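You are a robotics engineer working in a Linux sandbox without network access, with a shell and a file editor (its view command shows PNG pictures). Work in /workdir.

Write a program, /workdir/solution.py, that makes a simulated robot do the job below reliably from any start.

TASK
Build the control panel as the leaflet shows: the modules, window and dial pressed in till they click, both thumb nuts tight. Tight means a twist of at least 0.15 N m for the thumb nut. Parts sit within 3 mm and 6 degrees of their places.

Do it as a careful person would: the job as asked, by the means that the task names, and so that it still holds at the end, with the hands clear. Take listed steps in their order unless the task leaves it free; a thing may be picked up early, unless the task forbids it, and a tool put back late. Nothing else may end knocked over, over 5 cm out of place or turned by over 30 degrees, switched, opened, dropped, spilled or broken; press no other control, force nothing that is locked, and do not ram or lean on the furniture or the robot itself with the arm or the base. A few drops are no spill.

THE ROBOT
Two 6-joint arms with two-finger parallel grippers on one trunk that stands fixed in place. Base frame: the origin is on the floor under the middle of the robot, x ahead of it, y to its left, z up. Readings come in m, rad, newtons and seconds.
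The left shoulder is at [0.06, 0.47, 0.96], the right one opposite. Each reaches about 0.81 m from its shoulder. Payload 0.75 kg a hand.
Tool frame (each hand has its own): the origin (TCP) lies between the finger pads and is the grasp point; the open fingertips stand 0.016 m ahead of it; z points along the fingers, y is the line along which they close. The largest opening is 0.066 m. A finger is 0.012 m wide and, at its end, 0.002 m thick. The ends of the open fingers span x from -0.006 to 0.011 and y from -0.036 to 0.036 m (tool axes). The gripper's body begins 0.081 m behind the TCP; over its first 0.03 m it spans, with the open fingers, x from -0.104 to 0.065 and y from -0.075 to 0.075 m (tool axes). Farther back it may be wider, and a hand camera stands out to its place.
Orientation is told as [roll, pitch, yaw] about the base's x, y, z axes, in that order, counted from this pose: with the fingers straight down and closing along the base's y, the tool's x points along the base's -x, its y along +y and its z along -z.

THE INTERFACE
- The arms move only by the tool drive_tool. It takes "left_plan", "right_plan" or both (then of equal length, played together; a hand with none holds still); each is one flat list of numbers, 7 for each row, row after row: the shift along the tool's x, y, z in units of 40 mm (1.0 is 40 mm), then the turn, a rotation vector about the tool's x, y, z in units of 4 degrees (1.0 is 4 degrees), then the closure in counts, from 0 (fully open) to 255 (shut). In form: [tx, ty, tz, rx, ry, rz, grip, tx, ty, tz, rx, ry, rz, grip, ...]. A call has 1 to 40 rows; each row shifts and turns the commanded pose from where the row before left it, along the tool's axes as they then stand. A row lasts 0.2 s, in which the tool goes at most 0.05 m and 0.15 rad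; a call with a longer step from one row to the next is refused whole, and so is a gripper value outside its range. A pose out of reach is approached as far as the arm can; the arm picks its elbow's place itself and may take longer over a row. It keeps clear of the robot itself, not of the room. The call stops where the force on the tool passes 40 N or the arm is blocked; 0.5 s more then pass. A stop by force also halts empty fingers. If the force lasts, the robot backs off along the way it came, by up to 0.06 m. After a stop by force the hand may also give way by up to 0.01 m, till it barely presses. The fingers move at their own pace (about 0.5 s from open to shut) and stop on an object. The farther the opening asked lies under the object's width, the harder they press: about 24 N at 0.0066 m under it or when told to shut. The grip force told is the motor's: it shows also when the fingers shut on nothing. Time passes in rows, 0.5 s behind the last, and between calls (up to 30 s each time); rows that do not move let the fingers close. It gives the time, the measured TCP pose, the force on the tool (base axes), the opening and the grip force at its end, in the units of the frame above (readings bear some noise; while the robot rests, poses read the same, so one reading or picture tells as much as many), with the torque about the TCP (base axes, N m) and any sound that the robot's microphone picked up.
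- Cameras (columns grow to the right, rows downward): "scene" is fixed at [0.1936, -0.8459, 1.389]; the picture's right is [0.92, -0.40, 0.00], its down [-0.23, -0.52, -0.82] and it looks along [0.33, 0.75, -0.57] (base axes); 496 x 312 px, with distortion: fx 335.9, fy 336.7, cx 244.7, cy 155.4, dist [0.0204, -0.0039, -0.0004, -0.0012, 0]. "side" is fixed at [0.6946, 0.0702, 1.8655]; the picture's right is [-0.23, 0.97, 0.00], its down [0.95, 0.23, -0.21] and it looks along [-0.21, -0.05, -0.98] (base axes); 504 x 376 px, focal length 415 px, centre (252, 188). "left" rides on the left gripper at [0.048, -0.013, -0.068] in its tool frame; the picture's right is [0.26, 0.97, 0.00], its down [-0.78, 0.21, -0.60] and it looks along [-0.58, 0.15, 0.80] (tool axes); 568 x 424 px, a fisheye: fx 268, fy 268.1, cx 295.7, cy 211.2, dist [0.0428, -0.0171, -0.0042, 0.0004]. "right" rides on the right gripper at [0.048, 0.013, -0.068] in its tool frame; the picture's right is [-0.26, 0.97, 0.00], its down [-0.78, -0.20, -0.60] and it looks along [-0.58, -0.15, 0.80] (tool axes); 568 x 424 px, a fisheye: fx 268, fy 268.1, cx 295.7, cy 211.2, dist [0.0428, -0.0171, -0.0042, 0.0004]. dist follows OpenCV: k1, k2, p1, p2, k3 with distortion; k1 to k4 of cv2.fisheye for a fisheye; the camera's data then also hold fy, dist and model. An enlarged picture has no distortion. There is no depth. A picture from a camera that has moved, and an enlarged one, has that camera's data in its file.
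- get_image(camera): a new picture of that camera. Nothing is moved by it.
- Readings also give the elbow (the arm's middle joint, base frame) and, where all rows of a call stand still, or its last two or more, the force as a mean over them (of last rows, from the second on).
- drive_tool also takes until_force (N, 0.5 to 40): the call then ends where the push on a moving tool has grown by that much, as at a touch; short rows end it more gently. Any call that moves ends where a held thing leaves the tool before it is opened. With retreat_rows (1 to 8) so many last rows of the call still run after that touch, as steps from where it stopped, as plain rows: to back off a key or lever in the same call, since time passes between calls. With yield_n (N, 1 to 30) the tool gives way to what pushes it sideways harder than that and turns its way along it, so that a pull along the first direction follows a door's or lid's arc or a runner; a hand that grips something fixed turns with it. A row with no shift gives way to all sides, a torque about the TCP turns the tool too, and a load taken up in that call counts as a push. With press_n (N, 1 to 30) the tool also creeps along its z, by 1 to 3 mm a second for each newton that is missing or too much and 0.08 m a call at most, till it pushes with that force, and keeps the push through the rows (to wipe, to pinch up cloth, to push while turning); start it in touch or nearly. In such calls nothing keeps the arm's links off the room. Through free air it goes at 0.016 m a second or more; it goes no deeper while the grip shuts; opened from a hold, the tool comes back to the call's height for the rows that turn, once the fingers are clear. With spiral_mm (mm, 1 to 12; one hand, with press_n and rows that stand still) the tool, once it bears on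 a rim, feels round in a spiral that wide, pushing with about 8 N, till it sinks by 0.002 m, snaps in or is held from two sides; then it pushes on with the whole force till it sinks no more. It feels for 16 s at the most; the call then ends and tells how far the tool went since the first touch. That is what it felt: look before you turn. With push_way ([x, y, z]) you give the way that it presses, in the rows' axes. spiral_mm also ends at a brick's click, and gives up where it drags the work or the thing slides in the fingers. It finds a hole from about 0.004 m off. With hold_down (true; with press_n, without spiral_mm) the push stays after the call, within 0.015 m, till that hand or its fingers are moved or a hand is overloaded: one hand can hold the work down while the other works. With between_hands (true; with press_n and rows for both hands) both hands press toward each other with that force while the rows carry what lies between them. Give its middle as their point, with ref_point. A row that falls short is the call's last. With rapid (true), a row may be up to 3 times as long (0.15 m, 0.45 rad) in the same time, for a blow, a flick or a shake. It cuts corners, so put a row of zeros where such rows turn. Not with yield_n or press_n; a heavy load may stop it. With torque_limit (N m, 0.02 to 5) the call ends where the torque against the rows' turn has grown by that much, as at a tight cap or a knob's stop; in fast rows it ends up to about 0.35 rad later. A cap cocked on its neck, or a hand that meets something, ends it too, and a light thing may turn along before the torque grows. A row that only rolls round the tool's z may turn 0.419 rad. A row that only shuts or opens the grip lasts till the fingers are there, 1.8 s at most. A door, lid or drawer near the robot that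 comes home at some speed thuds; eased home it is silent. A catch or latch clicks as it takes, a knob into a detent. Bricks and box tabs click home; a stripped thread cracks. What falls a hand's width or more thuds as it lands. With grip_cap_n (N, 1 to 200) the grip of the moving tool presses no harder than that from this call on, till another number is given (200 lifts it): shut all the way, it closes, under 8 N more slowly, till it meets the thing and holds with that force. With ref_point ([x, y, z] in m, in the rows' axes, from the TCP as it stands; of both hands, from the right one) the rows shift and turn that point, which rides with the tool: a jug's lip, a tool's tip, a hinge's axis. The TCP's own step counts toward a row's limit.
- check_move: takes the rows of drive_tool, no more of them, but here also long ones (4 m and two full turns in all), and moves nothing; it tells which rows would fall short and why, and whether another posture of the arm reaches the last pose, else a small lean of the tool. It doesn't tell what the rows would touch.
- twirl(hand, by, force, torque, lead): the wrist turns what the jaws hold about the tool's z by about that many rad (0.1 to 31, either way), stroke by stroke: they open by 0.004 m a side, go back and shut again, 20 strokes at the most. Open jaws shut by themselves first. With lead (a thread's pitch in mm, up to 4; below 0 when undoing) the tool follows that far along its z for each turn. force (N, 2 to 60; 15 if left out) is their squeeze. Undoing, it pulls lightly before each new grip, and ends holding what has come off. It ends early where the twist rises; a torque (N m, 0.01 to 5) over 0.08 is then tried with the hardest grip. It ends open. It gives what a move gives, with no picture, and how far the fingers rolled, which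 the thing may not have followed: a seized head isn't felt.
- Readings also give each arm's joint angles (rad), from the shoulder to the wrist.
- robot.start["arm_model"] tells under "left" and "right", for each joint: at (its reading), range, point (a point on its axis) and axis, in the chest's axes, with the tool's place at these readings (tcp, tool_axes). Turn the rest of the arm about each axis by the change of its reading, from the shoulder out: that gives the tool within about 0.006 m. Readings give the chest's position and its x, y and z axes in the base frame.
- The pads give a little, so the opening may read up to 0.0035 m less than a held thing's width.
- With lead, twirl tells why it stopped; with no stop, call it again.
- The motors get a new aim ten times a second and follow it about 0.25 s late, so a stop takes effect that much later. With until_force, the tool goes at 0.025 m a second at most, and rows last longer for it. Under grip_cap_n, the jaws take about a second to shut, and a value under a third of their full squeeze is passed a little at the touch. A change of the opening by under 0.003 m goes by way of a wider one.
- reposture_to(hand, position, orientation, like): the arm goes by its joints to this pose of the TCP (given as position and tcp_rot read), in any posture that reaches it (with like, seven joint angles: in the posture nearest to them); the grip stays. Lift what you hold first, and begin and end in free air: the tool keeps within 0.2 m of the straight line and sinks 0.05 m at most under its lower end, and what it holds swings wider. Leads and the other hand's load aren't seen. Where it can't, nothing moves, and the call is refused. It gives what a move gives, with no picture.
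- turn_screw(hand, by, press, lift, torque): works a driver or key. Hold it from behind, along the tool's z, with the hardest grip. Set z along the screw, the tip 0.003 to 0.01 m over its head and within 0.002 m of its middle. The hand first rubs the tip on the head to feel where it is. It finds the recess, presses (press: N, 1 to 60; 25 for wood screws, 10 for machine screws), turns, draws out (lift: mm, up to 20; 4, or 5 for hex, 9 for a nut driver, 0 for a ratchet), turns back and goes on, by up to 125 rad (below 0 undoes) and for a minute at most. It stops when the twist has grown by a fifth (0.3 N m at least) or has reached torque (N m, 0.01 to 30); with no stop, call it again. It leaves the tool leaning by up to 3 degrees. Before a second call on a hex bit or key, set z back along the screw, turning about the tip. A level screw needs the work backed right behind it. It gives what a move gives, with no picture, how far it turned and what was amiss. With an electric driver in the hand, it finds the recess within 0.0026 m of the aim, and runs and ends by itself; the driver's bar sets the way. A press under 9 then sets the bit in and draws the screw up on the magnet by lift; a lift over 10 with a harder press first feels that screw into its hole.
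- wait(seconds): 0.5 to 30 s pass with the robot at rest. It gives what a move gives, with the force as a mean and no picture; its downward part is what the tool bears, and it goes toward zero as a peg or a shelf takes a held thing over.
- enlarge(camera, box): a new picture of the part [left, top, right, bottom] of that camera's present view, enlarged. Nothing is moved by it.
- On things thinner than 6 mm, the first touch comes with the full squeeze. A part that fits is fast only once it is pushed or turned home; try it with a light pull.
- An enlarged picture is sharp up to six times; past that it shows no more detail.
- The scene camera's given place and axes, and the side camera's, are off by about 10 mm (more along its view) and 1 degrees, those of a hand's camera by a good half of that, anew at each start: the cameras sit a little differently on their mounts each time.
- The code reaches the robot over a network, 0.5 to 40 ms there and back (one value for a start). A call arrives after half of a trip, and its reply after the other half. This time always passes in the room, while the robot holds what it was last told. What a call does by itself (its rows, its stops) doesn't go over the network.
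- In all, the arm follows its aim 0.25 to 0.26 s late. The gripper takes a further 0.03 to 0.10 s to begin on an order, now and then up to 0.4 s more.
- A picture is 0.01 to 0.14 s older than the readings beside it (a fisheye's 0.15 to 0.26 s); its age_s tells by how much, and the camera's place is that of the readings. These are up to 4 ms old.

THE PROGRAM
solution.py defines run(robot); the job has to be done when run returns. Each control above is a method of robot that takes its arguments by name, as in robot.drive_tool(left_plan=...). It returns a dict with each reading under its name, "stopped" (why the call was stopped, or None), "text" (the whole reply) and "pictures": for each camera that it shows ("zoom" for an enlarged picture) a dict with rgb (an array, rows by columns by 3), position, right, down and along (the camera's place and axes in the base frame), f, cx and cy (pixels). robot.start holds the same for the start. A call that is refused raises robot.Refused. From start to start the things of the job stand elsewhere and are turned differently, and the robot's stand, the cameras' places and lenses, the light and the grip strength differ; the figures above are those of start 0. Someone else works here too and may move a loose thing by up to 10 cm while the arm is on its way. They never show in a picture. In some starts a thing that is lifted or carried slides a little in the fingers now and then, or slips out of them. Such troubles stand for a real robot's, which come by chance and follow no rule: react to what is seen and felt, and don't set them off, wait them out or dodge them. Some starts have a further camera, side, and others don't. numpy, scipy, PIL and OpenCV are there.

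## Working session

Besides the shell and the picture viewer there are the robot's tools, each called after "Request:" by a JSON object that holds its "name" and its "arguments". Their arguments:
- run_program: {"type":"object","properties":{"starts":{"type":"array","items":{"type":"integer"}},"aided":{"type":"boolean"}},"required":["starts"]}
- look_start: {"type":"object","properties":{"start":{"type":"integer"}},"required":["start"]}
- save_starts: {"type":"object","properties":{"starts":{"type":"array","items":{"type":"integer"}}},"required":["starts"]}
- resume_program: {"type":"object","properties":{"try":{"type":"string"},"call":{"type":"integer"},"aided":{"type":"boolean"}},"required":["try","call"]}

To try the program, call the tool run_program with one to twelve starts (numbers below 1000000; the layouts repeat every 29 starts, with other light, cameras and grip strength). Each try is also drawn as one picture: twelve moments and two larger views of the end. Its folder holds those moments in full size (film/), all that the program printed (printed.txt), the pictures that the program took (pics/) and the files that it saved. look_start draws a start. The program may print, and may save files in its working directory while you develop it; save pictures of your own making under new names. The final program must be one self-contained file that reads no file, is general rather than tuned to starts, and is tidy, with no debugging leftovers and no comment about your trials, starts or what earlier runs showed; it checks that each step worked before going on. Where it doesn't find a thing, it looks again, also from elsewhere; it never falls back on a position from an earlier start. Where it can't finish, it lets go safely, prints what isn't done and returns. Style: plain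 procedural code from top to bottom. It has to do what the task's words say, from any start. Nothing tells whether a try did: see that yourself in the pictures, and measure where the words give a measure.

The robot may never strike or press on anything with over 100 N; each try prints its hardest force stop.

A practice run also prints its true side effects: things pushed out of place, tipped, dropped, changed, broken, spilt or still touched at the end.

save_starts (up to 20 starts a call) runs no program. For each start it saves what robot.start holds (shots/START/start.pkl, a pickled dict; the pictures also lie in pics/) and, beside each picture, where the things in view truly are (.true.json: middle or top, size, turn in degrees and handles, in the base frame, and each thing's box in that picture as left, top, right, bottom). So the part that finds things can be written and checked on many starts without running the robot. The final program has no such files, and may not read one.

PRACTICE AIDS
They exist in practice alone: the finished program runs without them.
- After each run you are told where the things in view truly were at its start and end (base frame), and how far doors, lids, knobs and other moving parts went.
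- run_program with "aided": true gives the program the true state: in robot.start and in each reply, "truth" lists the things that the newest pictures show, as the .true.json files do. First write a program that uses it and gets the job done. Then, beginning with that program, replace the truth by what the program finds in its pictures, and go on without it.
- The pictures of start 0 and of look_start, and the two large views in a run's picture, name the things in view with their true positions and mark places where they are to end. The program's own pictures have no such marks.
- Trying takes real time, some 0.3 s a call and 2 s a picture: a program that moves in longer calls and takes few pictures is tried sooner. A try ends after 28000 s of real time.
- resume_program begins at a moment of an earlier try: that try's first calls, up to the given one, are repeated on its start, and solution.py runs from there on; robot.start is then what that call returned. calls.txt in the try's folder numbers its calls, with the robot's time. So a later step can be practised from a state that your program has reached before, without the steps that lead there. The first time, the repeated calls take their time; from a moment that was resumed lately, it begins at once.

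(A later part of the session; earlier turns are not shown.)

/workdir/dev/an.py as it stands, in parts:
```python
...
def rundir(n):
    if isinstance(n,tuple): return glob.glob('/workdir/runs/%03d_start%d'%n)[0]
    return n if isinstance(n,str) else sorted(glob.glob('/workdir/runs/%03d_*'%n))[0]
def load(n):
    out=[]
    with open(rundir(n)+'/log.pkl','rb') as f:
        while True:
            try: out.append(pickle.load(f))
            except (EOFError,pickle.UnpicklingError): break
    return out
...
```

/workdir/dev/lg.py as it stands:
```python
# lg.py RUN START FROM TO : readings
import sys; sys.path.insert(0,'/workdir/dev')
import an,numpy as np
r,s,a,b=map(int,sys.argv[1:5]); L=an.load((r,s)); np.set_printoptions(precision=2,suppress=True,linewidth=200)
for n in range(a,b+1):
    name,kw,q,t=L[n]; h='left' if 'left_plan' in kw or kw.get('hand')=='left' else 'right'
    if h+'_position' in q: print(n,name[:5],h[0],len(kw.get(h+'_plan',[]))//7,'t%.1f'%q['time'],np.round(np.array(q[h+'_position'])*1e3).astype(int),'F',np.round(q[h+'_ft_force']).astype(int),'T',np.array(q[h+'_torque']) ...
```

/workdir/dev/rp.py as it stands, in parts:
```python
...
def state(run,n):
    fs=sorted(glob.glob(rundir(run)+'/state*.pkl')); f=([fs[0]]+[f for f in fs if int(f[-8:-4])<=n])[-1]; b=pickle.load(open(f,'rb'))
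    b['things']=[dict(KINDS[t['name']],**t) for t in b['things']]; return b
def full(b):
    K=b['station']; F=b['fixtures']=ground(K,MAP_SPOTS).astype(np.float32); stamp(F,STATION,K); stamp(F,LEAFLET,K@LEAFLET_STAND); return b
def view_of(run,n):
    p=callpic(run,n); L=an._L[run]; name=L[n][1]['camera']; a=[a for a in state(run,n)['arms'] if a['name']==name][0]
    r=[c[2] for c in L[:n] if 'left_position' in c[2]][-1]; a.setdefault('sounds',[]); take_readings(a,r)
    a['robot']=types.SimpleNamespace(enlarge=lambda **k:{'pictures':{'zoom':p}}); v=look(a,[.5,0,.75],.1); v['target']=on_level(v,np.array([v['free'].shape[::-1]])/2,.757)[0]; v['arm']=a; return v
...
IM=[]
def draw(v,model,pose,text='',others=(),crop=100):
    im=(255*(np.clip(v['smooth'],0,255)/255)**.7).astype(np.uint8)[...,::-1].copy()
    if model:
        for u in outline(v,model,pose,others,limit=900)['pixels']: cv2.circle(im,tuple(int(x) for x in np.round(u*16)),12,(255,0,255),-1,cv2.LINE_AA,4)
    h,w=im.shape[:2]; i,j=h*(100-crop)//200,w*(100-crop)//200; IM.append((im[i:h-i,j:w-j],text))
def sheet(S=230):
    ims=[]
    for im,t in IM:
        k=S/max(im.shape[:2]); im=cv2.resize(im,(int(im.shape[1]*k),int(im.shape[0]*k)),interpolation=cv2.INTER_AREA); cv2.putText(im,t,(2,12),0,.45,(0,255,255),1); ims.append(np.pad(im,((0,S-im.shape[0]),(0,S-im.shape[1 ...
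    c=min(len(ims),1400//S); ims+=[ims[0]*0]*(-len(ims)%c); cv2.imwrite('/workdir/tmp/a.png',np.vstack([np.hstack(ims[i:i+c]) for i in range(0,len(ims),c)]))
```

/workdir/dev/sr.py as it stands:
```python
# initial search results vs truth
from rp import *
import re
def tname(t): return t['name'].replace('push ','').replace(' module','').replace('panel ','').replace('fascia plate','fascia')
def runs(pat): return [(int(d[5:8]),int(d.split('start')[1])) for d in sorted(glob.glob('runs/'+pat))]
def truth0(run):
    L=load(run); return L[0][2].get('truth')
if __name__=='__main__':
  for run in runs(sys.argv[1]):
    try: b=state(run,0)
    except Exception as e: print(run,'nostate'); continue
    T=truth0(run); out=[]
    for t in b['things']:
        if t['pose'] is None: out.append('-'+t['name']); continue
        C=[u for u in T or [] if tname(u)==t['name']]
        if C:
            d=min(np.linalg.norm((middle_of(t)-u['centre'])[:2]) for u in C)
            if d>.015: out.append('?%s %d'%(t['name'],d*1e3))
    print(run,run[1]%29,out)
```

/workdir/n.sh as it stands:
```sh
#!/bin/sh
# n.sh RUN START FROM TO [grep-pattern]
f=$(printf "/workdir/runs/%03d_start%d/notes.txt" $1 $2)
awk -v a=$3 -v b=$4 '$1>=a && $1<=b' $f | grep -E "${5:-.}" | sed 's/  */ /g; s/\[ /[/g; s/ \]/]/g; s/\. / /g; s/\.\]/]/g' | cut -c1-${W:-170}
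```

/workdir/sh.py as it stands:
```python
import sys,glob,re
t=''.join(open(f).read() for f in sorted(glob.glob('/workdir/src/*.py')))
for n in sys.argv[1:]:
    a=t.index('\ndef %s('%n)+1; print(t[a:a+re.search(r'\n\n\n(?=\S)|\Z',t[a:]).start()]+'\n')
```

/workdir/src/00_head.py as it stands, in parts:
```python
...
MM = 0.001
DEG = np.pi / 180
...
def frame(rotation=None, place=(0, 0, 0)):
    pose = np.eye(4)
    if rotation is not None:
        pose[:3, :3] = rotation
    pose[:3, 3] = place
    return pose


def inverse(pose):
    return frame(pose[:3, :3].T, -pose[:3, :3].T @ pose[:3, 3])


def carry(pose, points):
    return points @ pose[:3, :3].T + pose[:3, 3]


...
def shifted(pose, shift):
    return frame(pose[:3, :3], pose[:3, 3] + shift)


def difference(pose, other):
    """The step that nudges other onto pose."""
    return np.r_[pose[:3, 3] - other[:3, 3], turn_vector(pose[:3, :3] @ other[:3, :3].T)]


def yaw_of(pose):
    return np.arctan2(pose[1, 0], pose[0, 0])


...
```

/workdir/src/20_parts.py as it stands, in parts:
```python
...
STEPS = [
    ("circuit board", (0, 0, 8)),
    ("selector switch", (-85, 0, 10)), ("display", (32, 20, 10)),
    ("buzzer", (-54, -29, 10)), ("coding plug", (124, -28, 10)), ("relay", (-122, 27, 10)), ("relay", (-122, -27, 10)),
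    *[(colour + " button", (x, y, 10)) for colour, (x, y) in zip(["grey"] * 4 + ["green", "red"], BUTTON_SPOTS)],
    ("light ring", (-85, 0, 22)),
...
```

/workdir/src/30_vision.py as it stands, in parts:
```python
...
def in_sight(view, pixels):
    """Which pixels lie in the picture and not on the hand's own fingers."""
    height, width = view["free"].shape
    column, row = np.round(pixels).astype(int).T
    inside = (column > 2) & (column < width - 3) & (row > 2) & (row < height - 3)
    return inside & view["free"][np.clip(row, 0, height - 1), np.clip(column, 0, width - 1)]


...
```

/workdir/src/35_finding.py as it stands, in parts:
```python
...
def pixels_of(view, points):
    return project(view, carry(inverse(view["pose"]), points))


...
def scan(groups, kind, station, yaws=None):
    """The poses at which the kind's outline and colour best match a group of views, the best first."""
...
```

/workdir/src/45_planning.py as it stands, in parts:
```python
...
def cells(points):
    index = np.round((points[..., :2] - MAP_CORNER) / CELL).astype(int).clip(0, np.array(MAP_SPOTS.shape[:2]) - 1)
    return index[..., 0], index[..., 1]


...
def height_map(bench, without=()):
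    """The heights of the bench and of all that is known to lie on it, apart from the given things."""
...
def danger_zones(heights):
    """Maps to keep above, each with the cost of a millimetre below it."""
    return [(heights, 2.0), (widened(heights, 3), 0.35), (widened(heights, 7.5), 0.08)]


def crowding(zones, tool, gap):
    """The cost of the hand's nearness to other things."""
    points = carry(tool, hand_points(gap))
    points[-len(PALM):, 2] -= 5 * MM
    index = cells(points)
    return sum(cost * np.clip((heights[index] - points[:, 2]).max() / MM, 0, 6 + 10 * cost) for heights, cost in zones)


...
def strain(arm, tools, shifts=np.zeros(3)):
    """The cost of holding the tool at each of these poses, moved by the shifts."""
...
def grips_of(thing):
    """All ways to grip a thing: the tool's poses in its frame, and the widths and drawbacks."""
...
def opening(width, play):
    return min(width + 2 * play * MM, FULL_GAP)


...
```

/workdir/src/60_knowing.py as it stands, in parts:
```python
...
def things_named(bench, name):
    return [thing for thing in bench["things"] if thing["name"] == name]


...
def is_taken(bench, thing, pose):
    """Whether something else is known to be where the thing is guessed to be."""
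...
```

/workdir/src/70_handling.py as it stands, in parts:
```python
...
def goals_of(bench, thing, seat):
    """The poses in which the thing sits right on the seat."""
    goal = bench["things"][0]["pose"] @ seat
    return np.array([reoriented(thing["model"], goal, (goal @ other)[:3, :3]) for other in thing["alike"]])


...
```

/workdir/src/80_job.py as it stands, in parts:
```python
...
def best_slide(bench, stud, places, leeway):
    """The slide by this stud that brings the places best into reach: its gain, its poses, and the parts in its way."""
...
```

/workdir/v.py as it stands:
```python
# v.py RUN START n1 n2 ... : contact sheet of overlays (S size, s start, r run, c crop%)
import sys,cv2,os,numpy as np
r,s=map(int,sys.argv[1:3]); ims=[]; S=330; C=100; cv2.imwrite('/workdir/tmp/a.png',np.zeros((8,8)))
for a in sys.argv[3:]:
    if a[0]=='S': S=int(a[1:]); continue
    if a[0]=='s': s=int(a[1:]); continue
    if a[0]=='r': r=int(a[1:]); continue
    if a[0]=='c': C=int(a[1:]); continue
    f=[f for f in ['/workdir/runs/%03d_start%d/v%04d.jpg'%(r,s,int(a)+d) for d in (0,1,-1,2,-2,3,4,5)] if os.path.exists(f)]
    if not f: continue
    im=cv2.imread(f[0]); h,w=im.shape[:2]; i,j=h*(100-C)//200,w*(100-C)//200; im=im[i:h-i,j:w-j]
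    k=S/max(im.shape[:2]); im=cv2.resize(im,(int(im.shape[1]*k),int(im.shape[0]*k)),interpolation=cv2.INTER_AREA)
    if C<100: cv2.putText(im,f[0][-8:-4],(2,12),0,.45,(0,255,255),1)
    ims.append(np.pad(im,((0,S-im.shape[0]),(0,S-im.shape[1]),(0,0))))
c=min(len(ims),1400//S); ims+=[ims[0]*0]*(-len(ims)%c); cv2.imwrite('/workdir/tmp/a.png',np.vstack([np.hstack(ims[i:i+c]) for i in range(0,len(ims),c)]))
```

```bash
cd /workdir; W=130 ./n.sh 32 68 1374 1391 "down" | tr '\n' ';'; echo; python3 dev/lg.py 32 68 1388 1394;  W=130 ./n.sh 32 59 1500 1600 | head -8; python3 v.py 32 68 S280 1373 1397 1399 1401 1450 1459 1463; cp tmp/a.png tmp/b.png;  python3 v.py 32 72 S280 1227 1248 1250 1264 1267; python3 -c "
import cv2,numpy as np
cv2.imwrite('tmp/a.png',np.vstack([cv2.imread('tmp/b.png'),cv2.imread('tmp/a.png')]))"; grep -h "try window" runs/032*/notes.txt
```

```text
1379 down 0 [0.8 0.3 2.4];1380 down 1 [1 -0.5 0.6];1381 down 0 [1.1 0 0.6];1382 down 1 [0.5 -0.7 0.6];1383 down 2 [0 -0.6 -0];1384 down 0 [0.4 -0.3 0.1];1385 down 1 [0.8 0.9 -0.3];1386 down 2 [0.4 0.9 -0.2];1387 down 3 [0.3 0.2 -1.5];1388 down 0 [0.3 0.3 -1.6];1389 down 1 [0.4 0.5 -1.6];1390 down 2 [0.4 0.6 -1.7];1391 down 3 [0.4 -0.1 -2.9];
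1388 drive r 2 t2001.7 [544 -64 809] F [20 11 -3] T [0.01 0.15 0.03] gap 30.8 g 28.9 j [ 0.57  1.16 -1.15]
1389 drive r 8 t2003.8 [545 -64 809] F [18 12 -2] T [0.14 0.09 0.08] gap 30.8 g 29.3 j [ 0.57  1.16 -1.15]
1390 drive r 10 t2006.3 [545 -64 809] F [ 7  4 -2] T [ 0.31 -0.2  -0.01] gap 30.8 g 29.4 j [ 0.57  1.17 -1.15]
1391 drive r 12 t2009.5 [545 -64 808] F [5 3 0] T [ 0.2  -0.17 -0.07] gap 30.8 g 29.2 j [ 0.57  1.16 -1.15]
1392 drive r 1 t2010.2 [544 -64 808] F [-6 -4  1] T [0.11 0.   0.05] gap 30.8 g 29.2 j [ 0.56  1.17 -1.15]
1393 drive r 3 t2011.5 [546 -65 808] F [-4 -3 -1] T [-0.01 -0.11 -0.03] gap 37.8 g 0.1 j [ 0.56  1.16 -1.15]
1394 drive r 4 t2012.9 [546 -66 841] F [-1 -1 -6] T [ 0.12 -0.11  0.07] gap 37.8 g 0.1 j [ 0.54  1.23 -1.11]
1500 DONE dial ['snap']
1500 STEP 18 window 0 call 1500 t=2075 cpu=225
1549 astray [1.7 -44.4 0.2 -0 -0.1 -0.1]
1550 in step True [-0.7 -6.8 -4.3 -0 2.1 -0.9]
1577 astray [1.2 -19.7 -0.6 0.2 0.1 0.2]
1578 in step True [-0.3 -8.1 -2.6 1.2 -3.4 -0.2]
1582 GIVE UP the window isn't found
1285  try window 0.50 0 lean 1 -1.93 ['due', 'snap']
1517  try window 0.50 0 lean 2 -2.45 ['due', 'snap']
1647  try window 0.50 0 lean 19 -2.87 ['due', 'snap']
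1391  try window 0.50 0 lean 29 -2.94 ['due']
1438  try window 0.50 0 lean 29 -2.31 ['due']
1488  try window 0.50 0 lean 27 -2.50 ['due']
1486  try window 0.50 0 lean 18 -2.72 ['due', 'snap']
1093  try window 0.50 0 lean 2 -1.22 ['due', 'snap']
1242  try window 0.50 0 lean 34 -2.12 ['due']
1028  try window 0.50 0 lean 19 -4.05 ['due', 'snap']
1431  try window 0.50 0 lean 0 -1.90 ['due', 'snap'][ WARN:0@0.005] global loadsave.cpp:1063 imwrite_ Unsupported depth image for selected encoder is fallbacked to CV_8U.
[ WARN:0@0.005] global loadsave.cpp:1063 imwrite_ Unsupported depth image for selected encoder is fallbacked to CV_8U.
```

View /workdir/tmp/a.png

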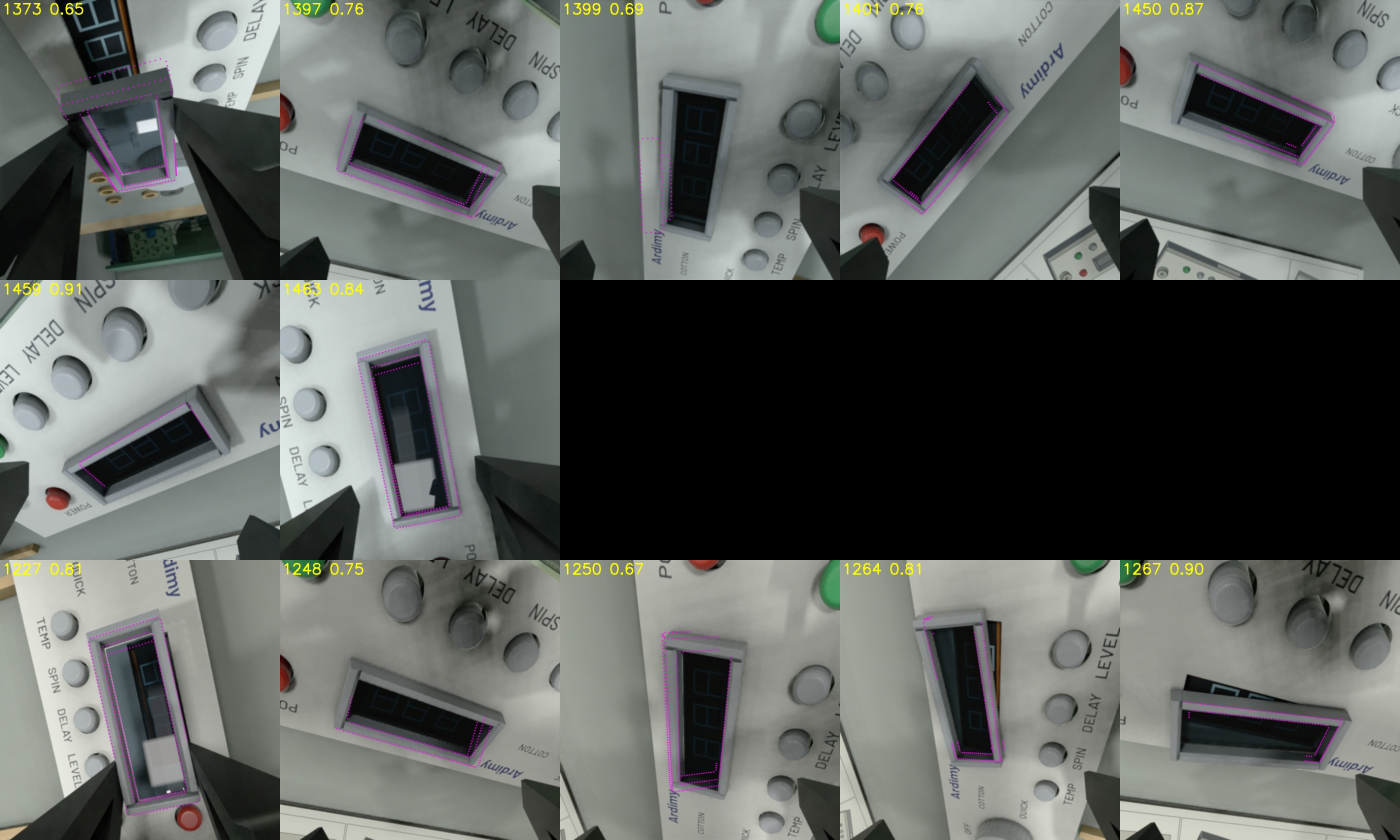

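```bash
cd /workdir; python3 sh.py scan is_on_table likeliness colour_share identify; cat dev/sr2.py dev/sr3.py | head -50
```

```text
def scan(groups, kind, station, yaws=None):
    """The poses at which the kind's outline and colour best match a group of views, the best first."""
    model, found = kind["model"], []
    cell, foot = np.clip(model["radius"] / 18, MM, 2 * MM), model["corners"][0, 2]
    for up in kind["ups"]:
        folds = kind["folds"] if up[2] else 1 if model is SELECTOR else 2
        turns = np.arange(0, 2 * np.pi / folds, 2.5 * cell / model["radius"]) if folds else np.zeros(1)
        turns = turns if yaws is None else yaws
        level, kernels = templates(model, resting(model, upward(up), np.zeros(2), foot), cell, turns)
        for views in groups:
            corners = np.vstack([field_of(view) for view in views])
            spots = np.dstack(np.meshgrid(*[np.arange(*ends, cell) for ends in zip(corners.min(0), corners.max(0))]))
            floor = ground(station, spots)
            maps = cv2.split(level_maps(views, kind["colour"], spots, cv2.blur(floor, (31, 31)) + level))
            if cv2.blur(maps[2], (7, 7)).max() < 0.4:
                continue
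            best, best_yaw = np.full(floor.shape, -1, np.float32), np.zeros(floor.shape)
            for yaw, kernel in zip(turns, kernels):
                score = sum(cv2.filter2D(m, -1, k, borderType=cv2.BORDER_CONSTANT) for m, k in zip(maps, kernel))
                best_yaw[score > best] = yaw
                best = np.maximum(best, score)
            for i, j in np.argwhere((best == cv2.dilate(best, np.ones((11, 11)))) & (best > 0.35)):
                pose = resting(model, turn(Z * best_yaw[i, j]) @ upward(up), spots[i, j], floor[i, j] + foot)
                found.append((best[i, j] + 0.15 * up[2] - 0.1, pose))
    return sorted(found, key=lambda f: -f[0])

def is_on_table(views, station, pose):
    """Whether the pose lies over the mat, or in front of it with the table's wood to both sides."""
    x, y, _ = carry(inverse(station), pose[:3, 3])
    spots = carry(station, np.linspace([x - 0.09, y, -0.009], [x + 0.09, y, -0.009], 30))
    return y > -0.228 or any(
        has_colour(view, sample(view["smooth"], pixels[None]), WOOD)[0] @ in_sight(view, pixels) > 8
        for view, pixels in ((view, pixels_of(view, spots)) for view in views))

def likeliness(pose):
    """A little for standing upright, and much against standing on its head."""
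    return 0.02 * pose[2, 2] - 0.15 * (pose[2, 2] < -0.8)

def colour_share(view, kind, pose, leeway=0.0):
    """How much of the thing's side that faces the camera has its colour."""
    model = kind["model"]
    eye = carry(inverse(pose), view["pose"][:3, 3])
    ways = unit(model["middle"] + 0.7 * (model["skin"] - model["middle"]) - eye)
    lengths = first_hit(model, np.broadcast_to(eye, ways.shape), ways)
    pixels = pixels_of(view, carry(pose, eye + ways[np.isfinite(lengths)]))
    pixels = pixels[in_sight(view, pixels)]
    return has_colour(view, sample(view["smooth"], pixels[None]), kind["colour"] + leeway).mean() if len(pixels) else 0.0

def identify(views, kind, guess, others):
    """Fits a guess in all views that show it. Gives how convincing it is, and its pose."""
    model = kind["model"]
    middle = carry(guess, model["middle"][None])
    results = []
    for view in views:
        if in_sight(view, pixels_of(view, middle))[0]:
            pose = slide(view, model, guess, 0.005 * view["f"] / np.linalg.norm(middle - view["pose"][:3, 3]), 1, others)[1]
            found = fit(view, model, pose, spread(2, 8), others, 8)
            if found["share"]:
                stripe = model is DISPLAY and has_stripe(view, found["pose"])
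                results.append((found["share"] + 0.6 * (colour_share(view, kind, found["pose"]) + stripe), found["pose"]))
    if not results:
        return 0.0, guess
    return np.mean([score for score, _ in results]), max(results, key=lambda r: r[0])[1]

from sr import *
import time
def survey_views(run):
    L=load(run); n0=int(sorted(glob.glob(rundir(run)+'/state*.pkl'))[0][-8:-4])
    first=[int(l.split()[0]) for l in open(rundir(run)+'/notes.txt') if ' arm ' in l][0]
    ns=[n for n in range(first+1) if L[n][0]=='enlarge'][-12:]
    return [view_of(run,n) for n in ns]
def explain(run,name):
    b=full(state(run,0)); V=survey_views(run); T=[u for u in truth0(run) if tname(u)==name]; t=things_named(b,name)[0]
    for u in things_named(b,name): u['pose']=None
    S=scan([[v] for v in V],t,b['station']); seen=[]
    for sc,p in S:
        m=carry(p,t['model']['middle'])
        if any(np.linalg.norm(m-o)<.008 for o in seen): continue
        seen.append(m); d=min(np.linalg.norm((m-u['centre'])[:2]) for u in T)
        if is_taken(b,t,p) and d>.02: continue
        if len(seen)>25: break
        sup,q=identify(V,t,p,neighbours(b,t,p))
        if d<.02 or sc+sup>1.25:
            print(run,name,len(seen),'scan %.2f support %.2f d %d'%(sc,sup,d*1e3),m*1e3,'taken' if is_taken(b,t,p) else '')
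            v=min(V,key=lambda v:np.linalg.norm(v['target']-m)); px=pixels_of(v,m[None])[0].astype(int); draw(v,t['model'],q,'%d %.2f+%.2f d%d'%(run[1],sc,sup,d*1e3)); r=int(2.2*t['model']['radius']*v['f']/.29)+10
            IM[-1]=(IM[-1][0][max(px[1]-r,0):px[1]+r,max(px[0]-r,0):px[0]+r],IM[-1][1])
            if not IM[-1][0].size: IM.pop()
if __name__=='__main__':
    for run,name in (((28,15),'display'),((29,4),'display'),((29,8),'display'),((31,37),'display'),((29,10),'buzzer'),((31,44),'buzzer'),((31,44),'grey button'),((31,56),'buzzer')): explain(run,name)
    sheet(175)
from sr2 import *
R=[r for r in runs('0[23][0189]_*') if r[0]>=28][int(sys.argv[1])::2]
for run in R:
    b=full(state(run,0)); V=survey_views(run); T=truth0(run); N={}; G['note']=lambda *a:N.setdefault(a[1],[]).append(a[2])
    search(b,V,[t for t in b['things'] if not is_large(t)]); out=[]
    for t in b['things']:
        if t['pose'] is None: out.append('-'+t['name']); continue
        C=[u for u in T or [] if tname(u)==t['name']]
        if C:
            d=min(np.linalg.norm((middle_of(t)-u['centre'])[:2]) for u in C)
            if d>.019: out.append('?%s %d'%(t['name'],d*1e3))
    print(run,run[1]%29,out,[(k,round(float(min(v)),2)) for k,v in N.items() if min(v)<2.1],flush=True); an._L.clear()
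```

```bash
cd /workdir; cat > tmp/p3.py <<'E'
import sys; sys.path.insert(0,'/workdir/dev')
from rp import *
run=(32,59); b=full(state(run,1500)); L=load(run); t=things_named(b,'window')[0]; print(t['pose'])
P=np.array([[.748,-.383,.755]]); print(carry(inverse(b['station']),P)*1e3, b['fixtures'][cells(P)]*1e3)
ns=[n for n in range(1500,1583) if L[n][0]=='enlarge']
V=[view_of(run,n) for n in ns if L[n][1]['camera']=='right']
for v in V:
    if in_sight(v,pixels_of(v,P))[0] and len(IM)<4: draw(v,None,None,str(pixels_of(v,P)[0]))
print(sum(in_sight(v,pixels_of(v,P))[0] for v in V),len(V))
for sc,p in scan([[v] for v in V[:6]],t,b['station'])[:6]: print('%.2f'%sc,p[:3,3]*1e3,is_taken(b,t,p))
sheet(340)
E
python3 tmp/p3.py; python3 sh.py field_of
```

```text
None
[[355.6 186.5   8.4]] [746.6]
4 18
0.70 [ 428.  -138.2  746.6] False
0.69 [416.2  42.7 746.6] False
0.68 [452.2  20.7 746.6] False
0.66 [504.2  40.7 746.6] True
0.64 [288.2 -41.3 737.6] False
0.63 [344.2 -71.3 746.6] False
def field_of(view):
    """The lower and upper corner of the stretch of bench that the view shows well."""
    half = 0.35 * min(view["free"].shape) / view["f"] * np.linalg.norm(view["target"] - view["pose"][:3, 3])
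    return view["target"][:2] + [[-half], [half]]
```

View /workdir/tmp/a.png

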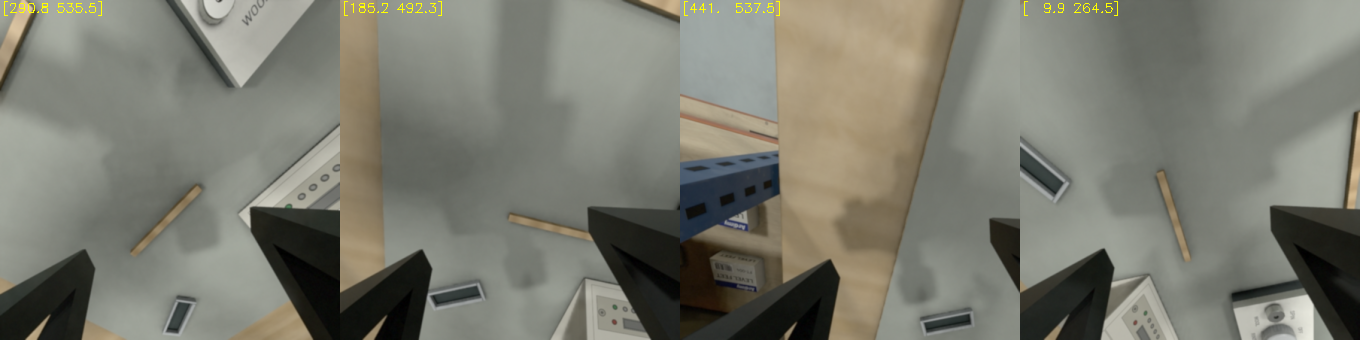

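```bash
cd /workdir; cat > tmp/p4.py <<'E'
import sys; sys.path.insert(0,'/workdir/dev')
from rp import *
run=(32,62); b=full(state(run,366)); H=b['things'][0]['pose']; print(H[:3,3]*1e3,yaw_of(H)/DEG,[a['shoulder']*1e3 for a in b['arms']],b['station'][:3,3]*1e3)
t=things_named(b,'relay')[0]; seat=frame(None,np.array([-122,27,10])*MM); goals=goals_of(b,t,seat); zones=danger_zones(height_map(b,[t])); grips,widths,_=grips_of(t)
for a in b['arms']:
    S=strain(a,goals[:,None]@grips); print(a['name'],np.linalg.norm((goals[0][:3,3]-a['shoulder'])[:2]),np.sort(S.ravel())[:12])
    for i,j in np.transpose(np.unravel_index(np.argsort(S,axis=None)[:14],S.shape)):
        T=goals[i]@grips[j]
        if S[i,j]<30: print(i,widths[j],'lean %d'%(np.arccos(-T[2,2])/DEG),'up',goals[i][2,2].round(),'%.1f %.1f %.1f'%(S[i,j],crowding(zones,shifted(T,2.5*MM*Z),opening(widths[j],2)),2*crowding(zones[:1],shifted(T,.5*MM*Z),widths[j])))
for places,lee in (([p for n,p in STEPS[5:] if n!='thumb nut'],.06),([STEPS[5][1]],.02)):
  for x in (-138,138):
    s=best_slide(b,np.array([x,0,0])*MM,places,lee); print(s['gain'],difference(s['path'][-1],H)/U,[p['name'] for p in s['in way']])
E
python3 tmp/p4.py; grep -h "slide panel\|slid panel" runs/032_start62/notes.txt
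```

```text
[ 542.9 -128.1  748. ] -93.54261643300465 [array([  60. , -470.1,  960. ]), array([ 60. , 469.9, 960. ])] [572.5 -20.4 748.5]
right 0.6937072199633431 [140.8 140.8 140.8 140.8 155.8 155.8 156.8 156.8 169.4 169.4 169.5 169.5]
left 0.7043314064579714 [ 93.4  93.4  96.6  96.6  98.3  98.3 105.  105.  117.3 117.3 131.8 131.8]
0.0994804895763397 [-11.1   0.3   0.    0.    0.    3.7] []
0.0 [0. 0. 0. 0. 0. 0.] []
36.413716457778456 [ -4.1 144.1   0.    0.    0.    3. ] []
32.514037372722825 [ 19.7 143.3   0.    0.    0.    5.8] ['green button']
187  slide panel right 0.76 0.14 [ -53. -115.7 0. ] [ -32.9 -116.9 0. -0. -0. -8.4]
199  slid panel [ -53. -116.3 0. ] [10.1 0.2 -0. -0. 0.1 -4.1]
900  slide panel left 3.01 -0.14 [-21.2 144.6 0. ] [-11.8 144.6 0. 0. -0. 3.9]
915  slid panel [-17.8 149.3 0. ] [ 2.6 -4.8 -0.6 0.1 -0.5 2. ]
1085  slide panel right 0.33 0.14 [ -1.4 -54. 0. ] [ -1. -54. 0. 0. 0. -0.2]
1098  slid panel [ -2.2 -52.7 -0. ] [ 0. 0.1 0.4 0.1 -0. -0.1]
```

```bash
cd /workdir; grep -n "STEP 16\|STEP 17 dial 0" runs/032_start79/notes.txt; cat > dev/nt.py <<'E'
# nt.py RUN [starts]: nut strokes
import sys,glob,re
for d in sorted(glob.glob('/workdir/runs/%03d_*'%int(sys.argv[1]))):
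    if sys.argv[2:] and d.split('start')[1] not in sys.argv[2:]: continue
    s=''; T=[]; n=0
    for l in open(d+'/notes.txt'):
        w=l.replace('[',' ').replace(']',' ').split()
        if len(w)<2: continue
        if w[1]=='nut': s+=' %.1f'%(float(w[5])-780); n+=1
        if w[1]=='turn': T.append(float(w[6])); tw=float(w[2])
        if w[1]=='TROUBLE' and n: s+=' !'+w[0]
        if w[1] in('DONE','GIVE') and 'nut' in l:
            print(d[-7:],n,s,'| tw %.1f med %.2f'%(tw,sorted(T)[len(T)//2]) if T else '',T[-7:]); s=''; T=[]; n=0
E
python3 dev/nt.py 32
```

```text
690:851 STEP 16 thumb nut 0 call 851 t=1177 cpu=134
710:876 STEP 16 thumb nut 1 call 876 t=1212 cpu=136
725:894 STEP 17 dial 0 call 894 t=1235 cpu=137
start58 7  5.9 5.2 4.0 3.2 2.4 1.5 0.5 | tw -2.8 med 0.12 [0.3, 0.24, 0.21, 0.33, 0.31, 0.3, 0.37]
start58 5  6.2 4.7 3.8 3.1 2.2 | tw -1.0 med 0.12 [0.13, 0.17, 0.11, 0.24, 0.36, 0.32, 0.34]
start59 9  5.4 4.5 3.7 2.6 2.0 1.0 0.3 -0.4 !1245 -0.6 | tw 0.1 med 0.11 [0.39, 0.22, 0.18, 0.22, 0.37, 0.37, 0.34]
start59 8  4.3 3.7 2.6 1.8 0.8 -0.2 -0.8 -1.7 | tw 1.4 med 0.11 [0.43, 0.21, 0.29, 0.31, 0.23, 0.24, 0.35]
start61 8  6.3 5.4 4.4 3.7 2.8 2.0 1.0 0.2 | tw 1.2 med 0.11 [0.06, 0.22, 0.17, 0.48, 0.23, 0.46, 0.42]
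start61 9  5.8 5.4 4.3 3.3 2.8 1.8 0.8 0.1 !1393 0.1 | tw -1.2 med 0.11 [0.34, 0.22, 0.29, 0.26, 0.33, 0.66, 0.37]
start62 8  6.4 5.5 4.9 3.8 3.3 2.3 1.5 0.5 | tw 1.2 med 0.14 [0.16, 0.13, 0.51, 0.26, 0.25, 0.38, 0.44]
start62 8  6.5 5.9 4.9 4.3 3.3 2.6 1.7 1.2 | tw 1.4 med 0.17 [0.19, 0.16, 0.26, 0.48, 0.35, 0.17, 0.44]
start68 10  9.4 8.8 7.7 7.1 !974 6.9 5.9 5.3 4.2 3.6 !1098 1.2 | tw 0.4 med 0.14 [0.24, 0.24, 0.24, 0.4, 0.26, 0.37, 0.52]
start68 8  9.5 8.1 7.5 6.9 5.7 4.8 3.9 3.4 | tw 1.4 med 0.18 [0.21, 0.17, 0.29, 0.31, 0.4, 0.44, 0.38]
start69 8  11.3 10.3 !863 10.3 9.3 8.6 7.4 6.6 5.7 | tw -1.8 med 0.15 [0.11, 0.14, 0.2, 0.24, 0.26, 0.3, 0.35]
start69 7  10.8 10.0 9.1 8.1 7.2 6.4 5.5 | tw -2.8 med 0.14 [0.23, 0.21, 0.24, 0.31, 0.4, 0.39, 0.43]
start71 7  8.5 7.3 6.7 5.6 4.6 3.7 2.6 | tw -2.5 med 0.13 [0.14, 0.13, 0.14, 0.19, 0.33, 0.43, 0.37]
start71 7  7.8 7.3 6.5 5.4 4.6 3.7 2.7 | tw -2.8 med 0.13 [0.12, 0.09, 0.11, 0.35, 0.28, 0.43, 0.35]
start72 7  10.8 9.8 9.2 8.1 7.3 6.3 5.8 | tw 0.4 med 0.13 [0.17, 0.11, 0.12, 0.17, 0.38, 0.4, 0.34]
start72 7  10.9 9.5 8.7 8.3 7.0 5.8 4.8 | tw -2.5 med 0.13 [0.11, 0.07, 0.15, 0.22, 0.33, 0.36, 0.44]
start74 8  7.9 6.9 6.1 5.1 4.3 3.7 2.8 1.8 | tw 1.4 med 0.12 [0.1, 0.09, 0.15, 0.38, 0.14, 0.37, 0.42]
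start74 8  8.4 7.3 6.3 5.6 4.8 3.8 3.2 2.5 | tw 1.7 med 0.11 [0.16, 0.14, 0.12, 0.17, 0.38, 0.38, 0.32]
start79 1  8.1 | tw -0.7 med 0.18 [0.14, 0.11, 0.18, 0.24, 0.7, 0.87, 0.89]
start79 1  6.9 | tw -0.2 med 0.18 [0.12, 0.07, 0.11, 0.18, 0.57, 0.55, 0.6]
start83 7  7.0 6.0 5.3 4.4 3.5 2.7 1.6 | tw -2.0 med 0.10 [0.11, 0.09, 0.14, 0.29, 0.25, 0.29, 0.3]
start83 8  7.9 7.2 6.6 5.7 4.8 3.8 2.8 2.6 | tw 0.9 med 0.12 [0.2, 0.3, 0.45, 0.36, 0.16, 0.3, 0.4]
```

```bash
cd /workdir; W=130 ./n.sh 32 79 812 894 | grep -v "hold\|gap \|plan" | head -60; python3 dev/lg.py 32 79 884 893; grep -h "turn " runs/032_start58/notes.txt | tail -14 | tr '\n' ';'
```

```text
812 approach [0.5 -2 0.2] [9 -7 -11 -8 -3 8]
813 approach [-0.1 -0.7 -1.3] [8 -10 -14 -9 -11 7]
814 approach [-0.2 -0.4 -1.3] [8 -12 2 -9 -10 7]
815 down 0 [-1.8 1.6 0.9]
816 down 0 [-0.2 0.5 1.4]
817 down 1 [-0.8 0.6 -0.3]
818 down 0 [-0.4 0.1 0.6]
819 down 1 [-2.1 0.9 -0.1]
820 down 0 [-1.8 0.6 0.1]
821 down 1 [-0.5 -1.3 -0.7]
822 down 0 [-0.3 -1.2 -0.6]
823 down 1 [-2.3 0.3 -2.7]
824 down 0 [-2.4 0.6 -2.4]
825 down 1 [-3.8 1.9 -2.5]
826 down 2 [-4.8 1.9 -7.3]
826 try thumb nut 0.50 0 lean 0 -7.32 []
830 STEP 15 thumb nut 3 call 830 t=1152 cpu=133
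832 examine thumb nut left 0.76 [1.1 -0.3 -2.3] tilt 0.51 foot 39.45
833 panel 0.96 [-2.2 1.8 0.3 -0.2 -0 0.6]
833 seated? [-0.5 0 -0] [0.1 0.5 7.1]
835 nut 0.80 [484.1 98.6 788.1]
836 approach [-1.3 0.4 -2.5] [7 -12 9 -4 -12 5]
837 approach [-1 0.1 -1.3] [7 -24 6 -5 -9 6]
838 approach [0.3 -0.8 -0.1] [6 -35 2 -3 -11 4]
840 turn 1.96 [-0.8 0.4 -1.9] 0.16 20.90
841 turn 1.16 [-1.8 0.9 -2.5] 0.15 20.30
842 turn 0.90 [-1.7 1.1 -2] 0.14 20.20
843 turn 0.63 [-1.8 1.4 -3.1] 0.11 20.20
844 turn 0.37 [-1.7 1.7 -0.8] 0.18 20.10
845 turn 0.10 [-1.4 2.1 -0.1] 0.24 20.00
846 turn -0.16 [-0.7 2.6 -0.1] 0.70 18.80
847 turn -0.43 [-0.4 2.8 -0.1] 0.87 18.80
848 turn -0.69 [-0 3.3 -0] 0.89 18.80
851 DONE thumb nut []
851 STEP 16 thumb nut 0 call 851 t=1177 cpu=134
854 examine thumb nut right 0.79 [0.4 -0.2 0.1] tilt 0.43 foot -0.15
856 hover 0.85 [0.3 0.5 -0.2 -0.2 0.2 -0]
857 approach [-0.6 0.3 0] [7 -2 -1 -3 -3 6]
860 seat cost 0.26 detour 2.98
863 panel 0.22 [4.5 -1.8 -2.3 0.3 0.1 0]
863 panel 0.94 [-15.1 17.8 -1.4 -0 0 -2.1]
865 approach [-2.3 -0.6 0.3] [-4 -16 8 -0 -2 2]
866 approach [-0.6 0.2 0.5] [4 -48 11 3 -9 5]
867 down 0 [0.4 -0.1 2.2]
868 down 1 [-2.1 -0.2 0.6]
869 down 0 [-0.5 0.8 0.2]
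870 down 1 [0.4 1 -0.8]
871 down 0 [0.6 1 -0.9]
872 down 1 [-1.3 -0.1 -6]
872 try thumb nut 0.50 0 lean 9 -5.96 []
876 STEP 16 thumb nut 1 call 876 t=1212 cpu=136
878 examine thumb nut right 0.88 [0.5 -0 -0.8] tilt 0.19 foot 38.44
879 panel 0.99 [-1.1 -0.1 -0.2 -0 -0.1 -0.3]
879 seated? [0.6 -0.5 -0] [0 0.3 7.3]
881 nut 0.75 [492 -158.8 786.9]
882 approach [-2 -0.9 -1.3] [-3 -10 3 -1 -1 -3]
883 approach [-0.3 -0.2 0.3] [4 -13 -3 -0 6 -1]
885 turn 1.96 [-0 -0.6 -1.9] 0.12 19.90
886 turn 1.16 [-0.2 -0.8 -2.7] 0.07 20.20
887 turn 0.90 [-0.3 -0.6 -2.8] 0.11 20.30
start79 1  8.1 | tw -0.7 med 0.18 [0.14, 0.11, 0.18, 0.24, 0.7, 0.87, 0.89]
start79 1  6.9 | tw -0.2 med 0.18 [0.12, 0.07, 0.11, 0.18, 0.57, 0.55, 0.6]
884 drive r 3 t1224.8 [ 496 -156  808] F [2 0 2] T [-0.06 -0.1   0.1 ] gap 21.0 g 21.9 j [ 0.03  1.11 -2.72]
885 drive r 3 t1226.0 [ 496 -154  806] F [-2 -2 12] T [-0.15  0.12  0.12] gap 19.9 g 22.8 j [ 0.03  1.12 -1.94]
886 drive r 3 t1227.1 [ 497 -154  804] F [-8 -7 13] T [-0.01 -0.03  0.07] gap 20.2 g 21.5 j [ 0.02  1.13 -1.14]
887 drive r 1 t1227.9 [ 498 -154  801] F [-1 -1 12] T [-0.11  0.11  0.11] gap 20.3 g 22.1 j [ 0.03  1.12 -0.88]
888 drive r 1 t1228.6 [ 498 -154  799] F [ 1  0 13] T [-0.19  0.08  0.18] gap 20.3 g 22.2 j [ 0.03  1.11 -0.61]
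889 drive r 1 t1229.4 [ 499 -154  799] F [ 9  3 16] T [-0.09  0.71  0.57] gap 19.2 g 22.0 j [ 0.03  1.11 -0.36]
890 drive r 1 t1230.1 [ 499 -154  799] F [ 6  3 15] T [0.03 0.72 0.55] gap 19.1 g 21.9 j [ 0.03  1.11 -0.1 ]
891 drive r 1 t1230.8 [ 499 -155  799] F [-2 -1 14] T [-0.16  0.26  0.6 ] gap 19.1 g 22.0 j [0.03 1.11 0.16]
892 drive r 1 t1231.6 [ 499 -155  799] F [13  9 -2] T [-0.29  0.22 -0.16] gap 19.1 g 21.9 j [0.03 1.11 0.16]
893 drive r 3 t1233.7 [ 497 -152  799] F [11  8 -2] T [-0.1   0.24 -0.12] gap 35.5 g 0.1 j [0.03 1.11 0.16]
1197   turn 1.16 [-0.7 -0.9 -0.9] 0.10 20.40;1198   turn 0.37 [-1.2 -0.3 -0.4] 0.09 20.40;1199   turn -0.43 [-1.1 0.3 -0.8] 0.13 20.40;1200   turn -1.23 [-0.6 0.9 -0.4] 0.15 20.40;1201   turn -2.02 [ 0.2 1.1 -0.3] 0.14 20.40;1202   turn -2.75 [ 0.7 0.6 -0.1] 0.09 20.40;1214   turn 1.96 [-0. -1.1 -2.2] 0.06 19.90;1215   turn 1.16 [-0.8 -1.2 -0.6] 0.13 19.90;1216   turn 0.37 [-1.6 -0.4 -1.8] 0.17 19.90;1217   turn 0.10 [-1.4 0.1 -1.8] 0.11 20.20;1218   turn -0.16 [-1.3 0.3 0. ] 0.24 20.00;1219   turn -0.43 [-1.3 0.7 -0.1] 0.36 20.00;1220   turn -0.69 [-0.9 0.9 0.1] 0.32 20.00;1221   turn -0.96 [-0.6 0.9 -0. ] 0.34 20.30;
```

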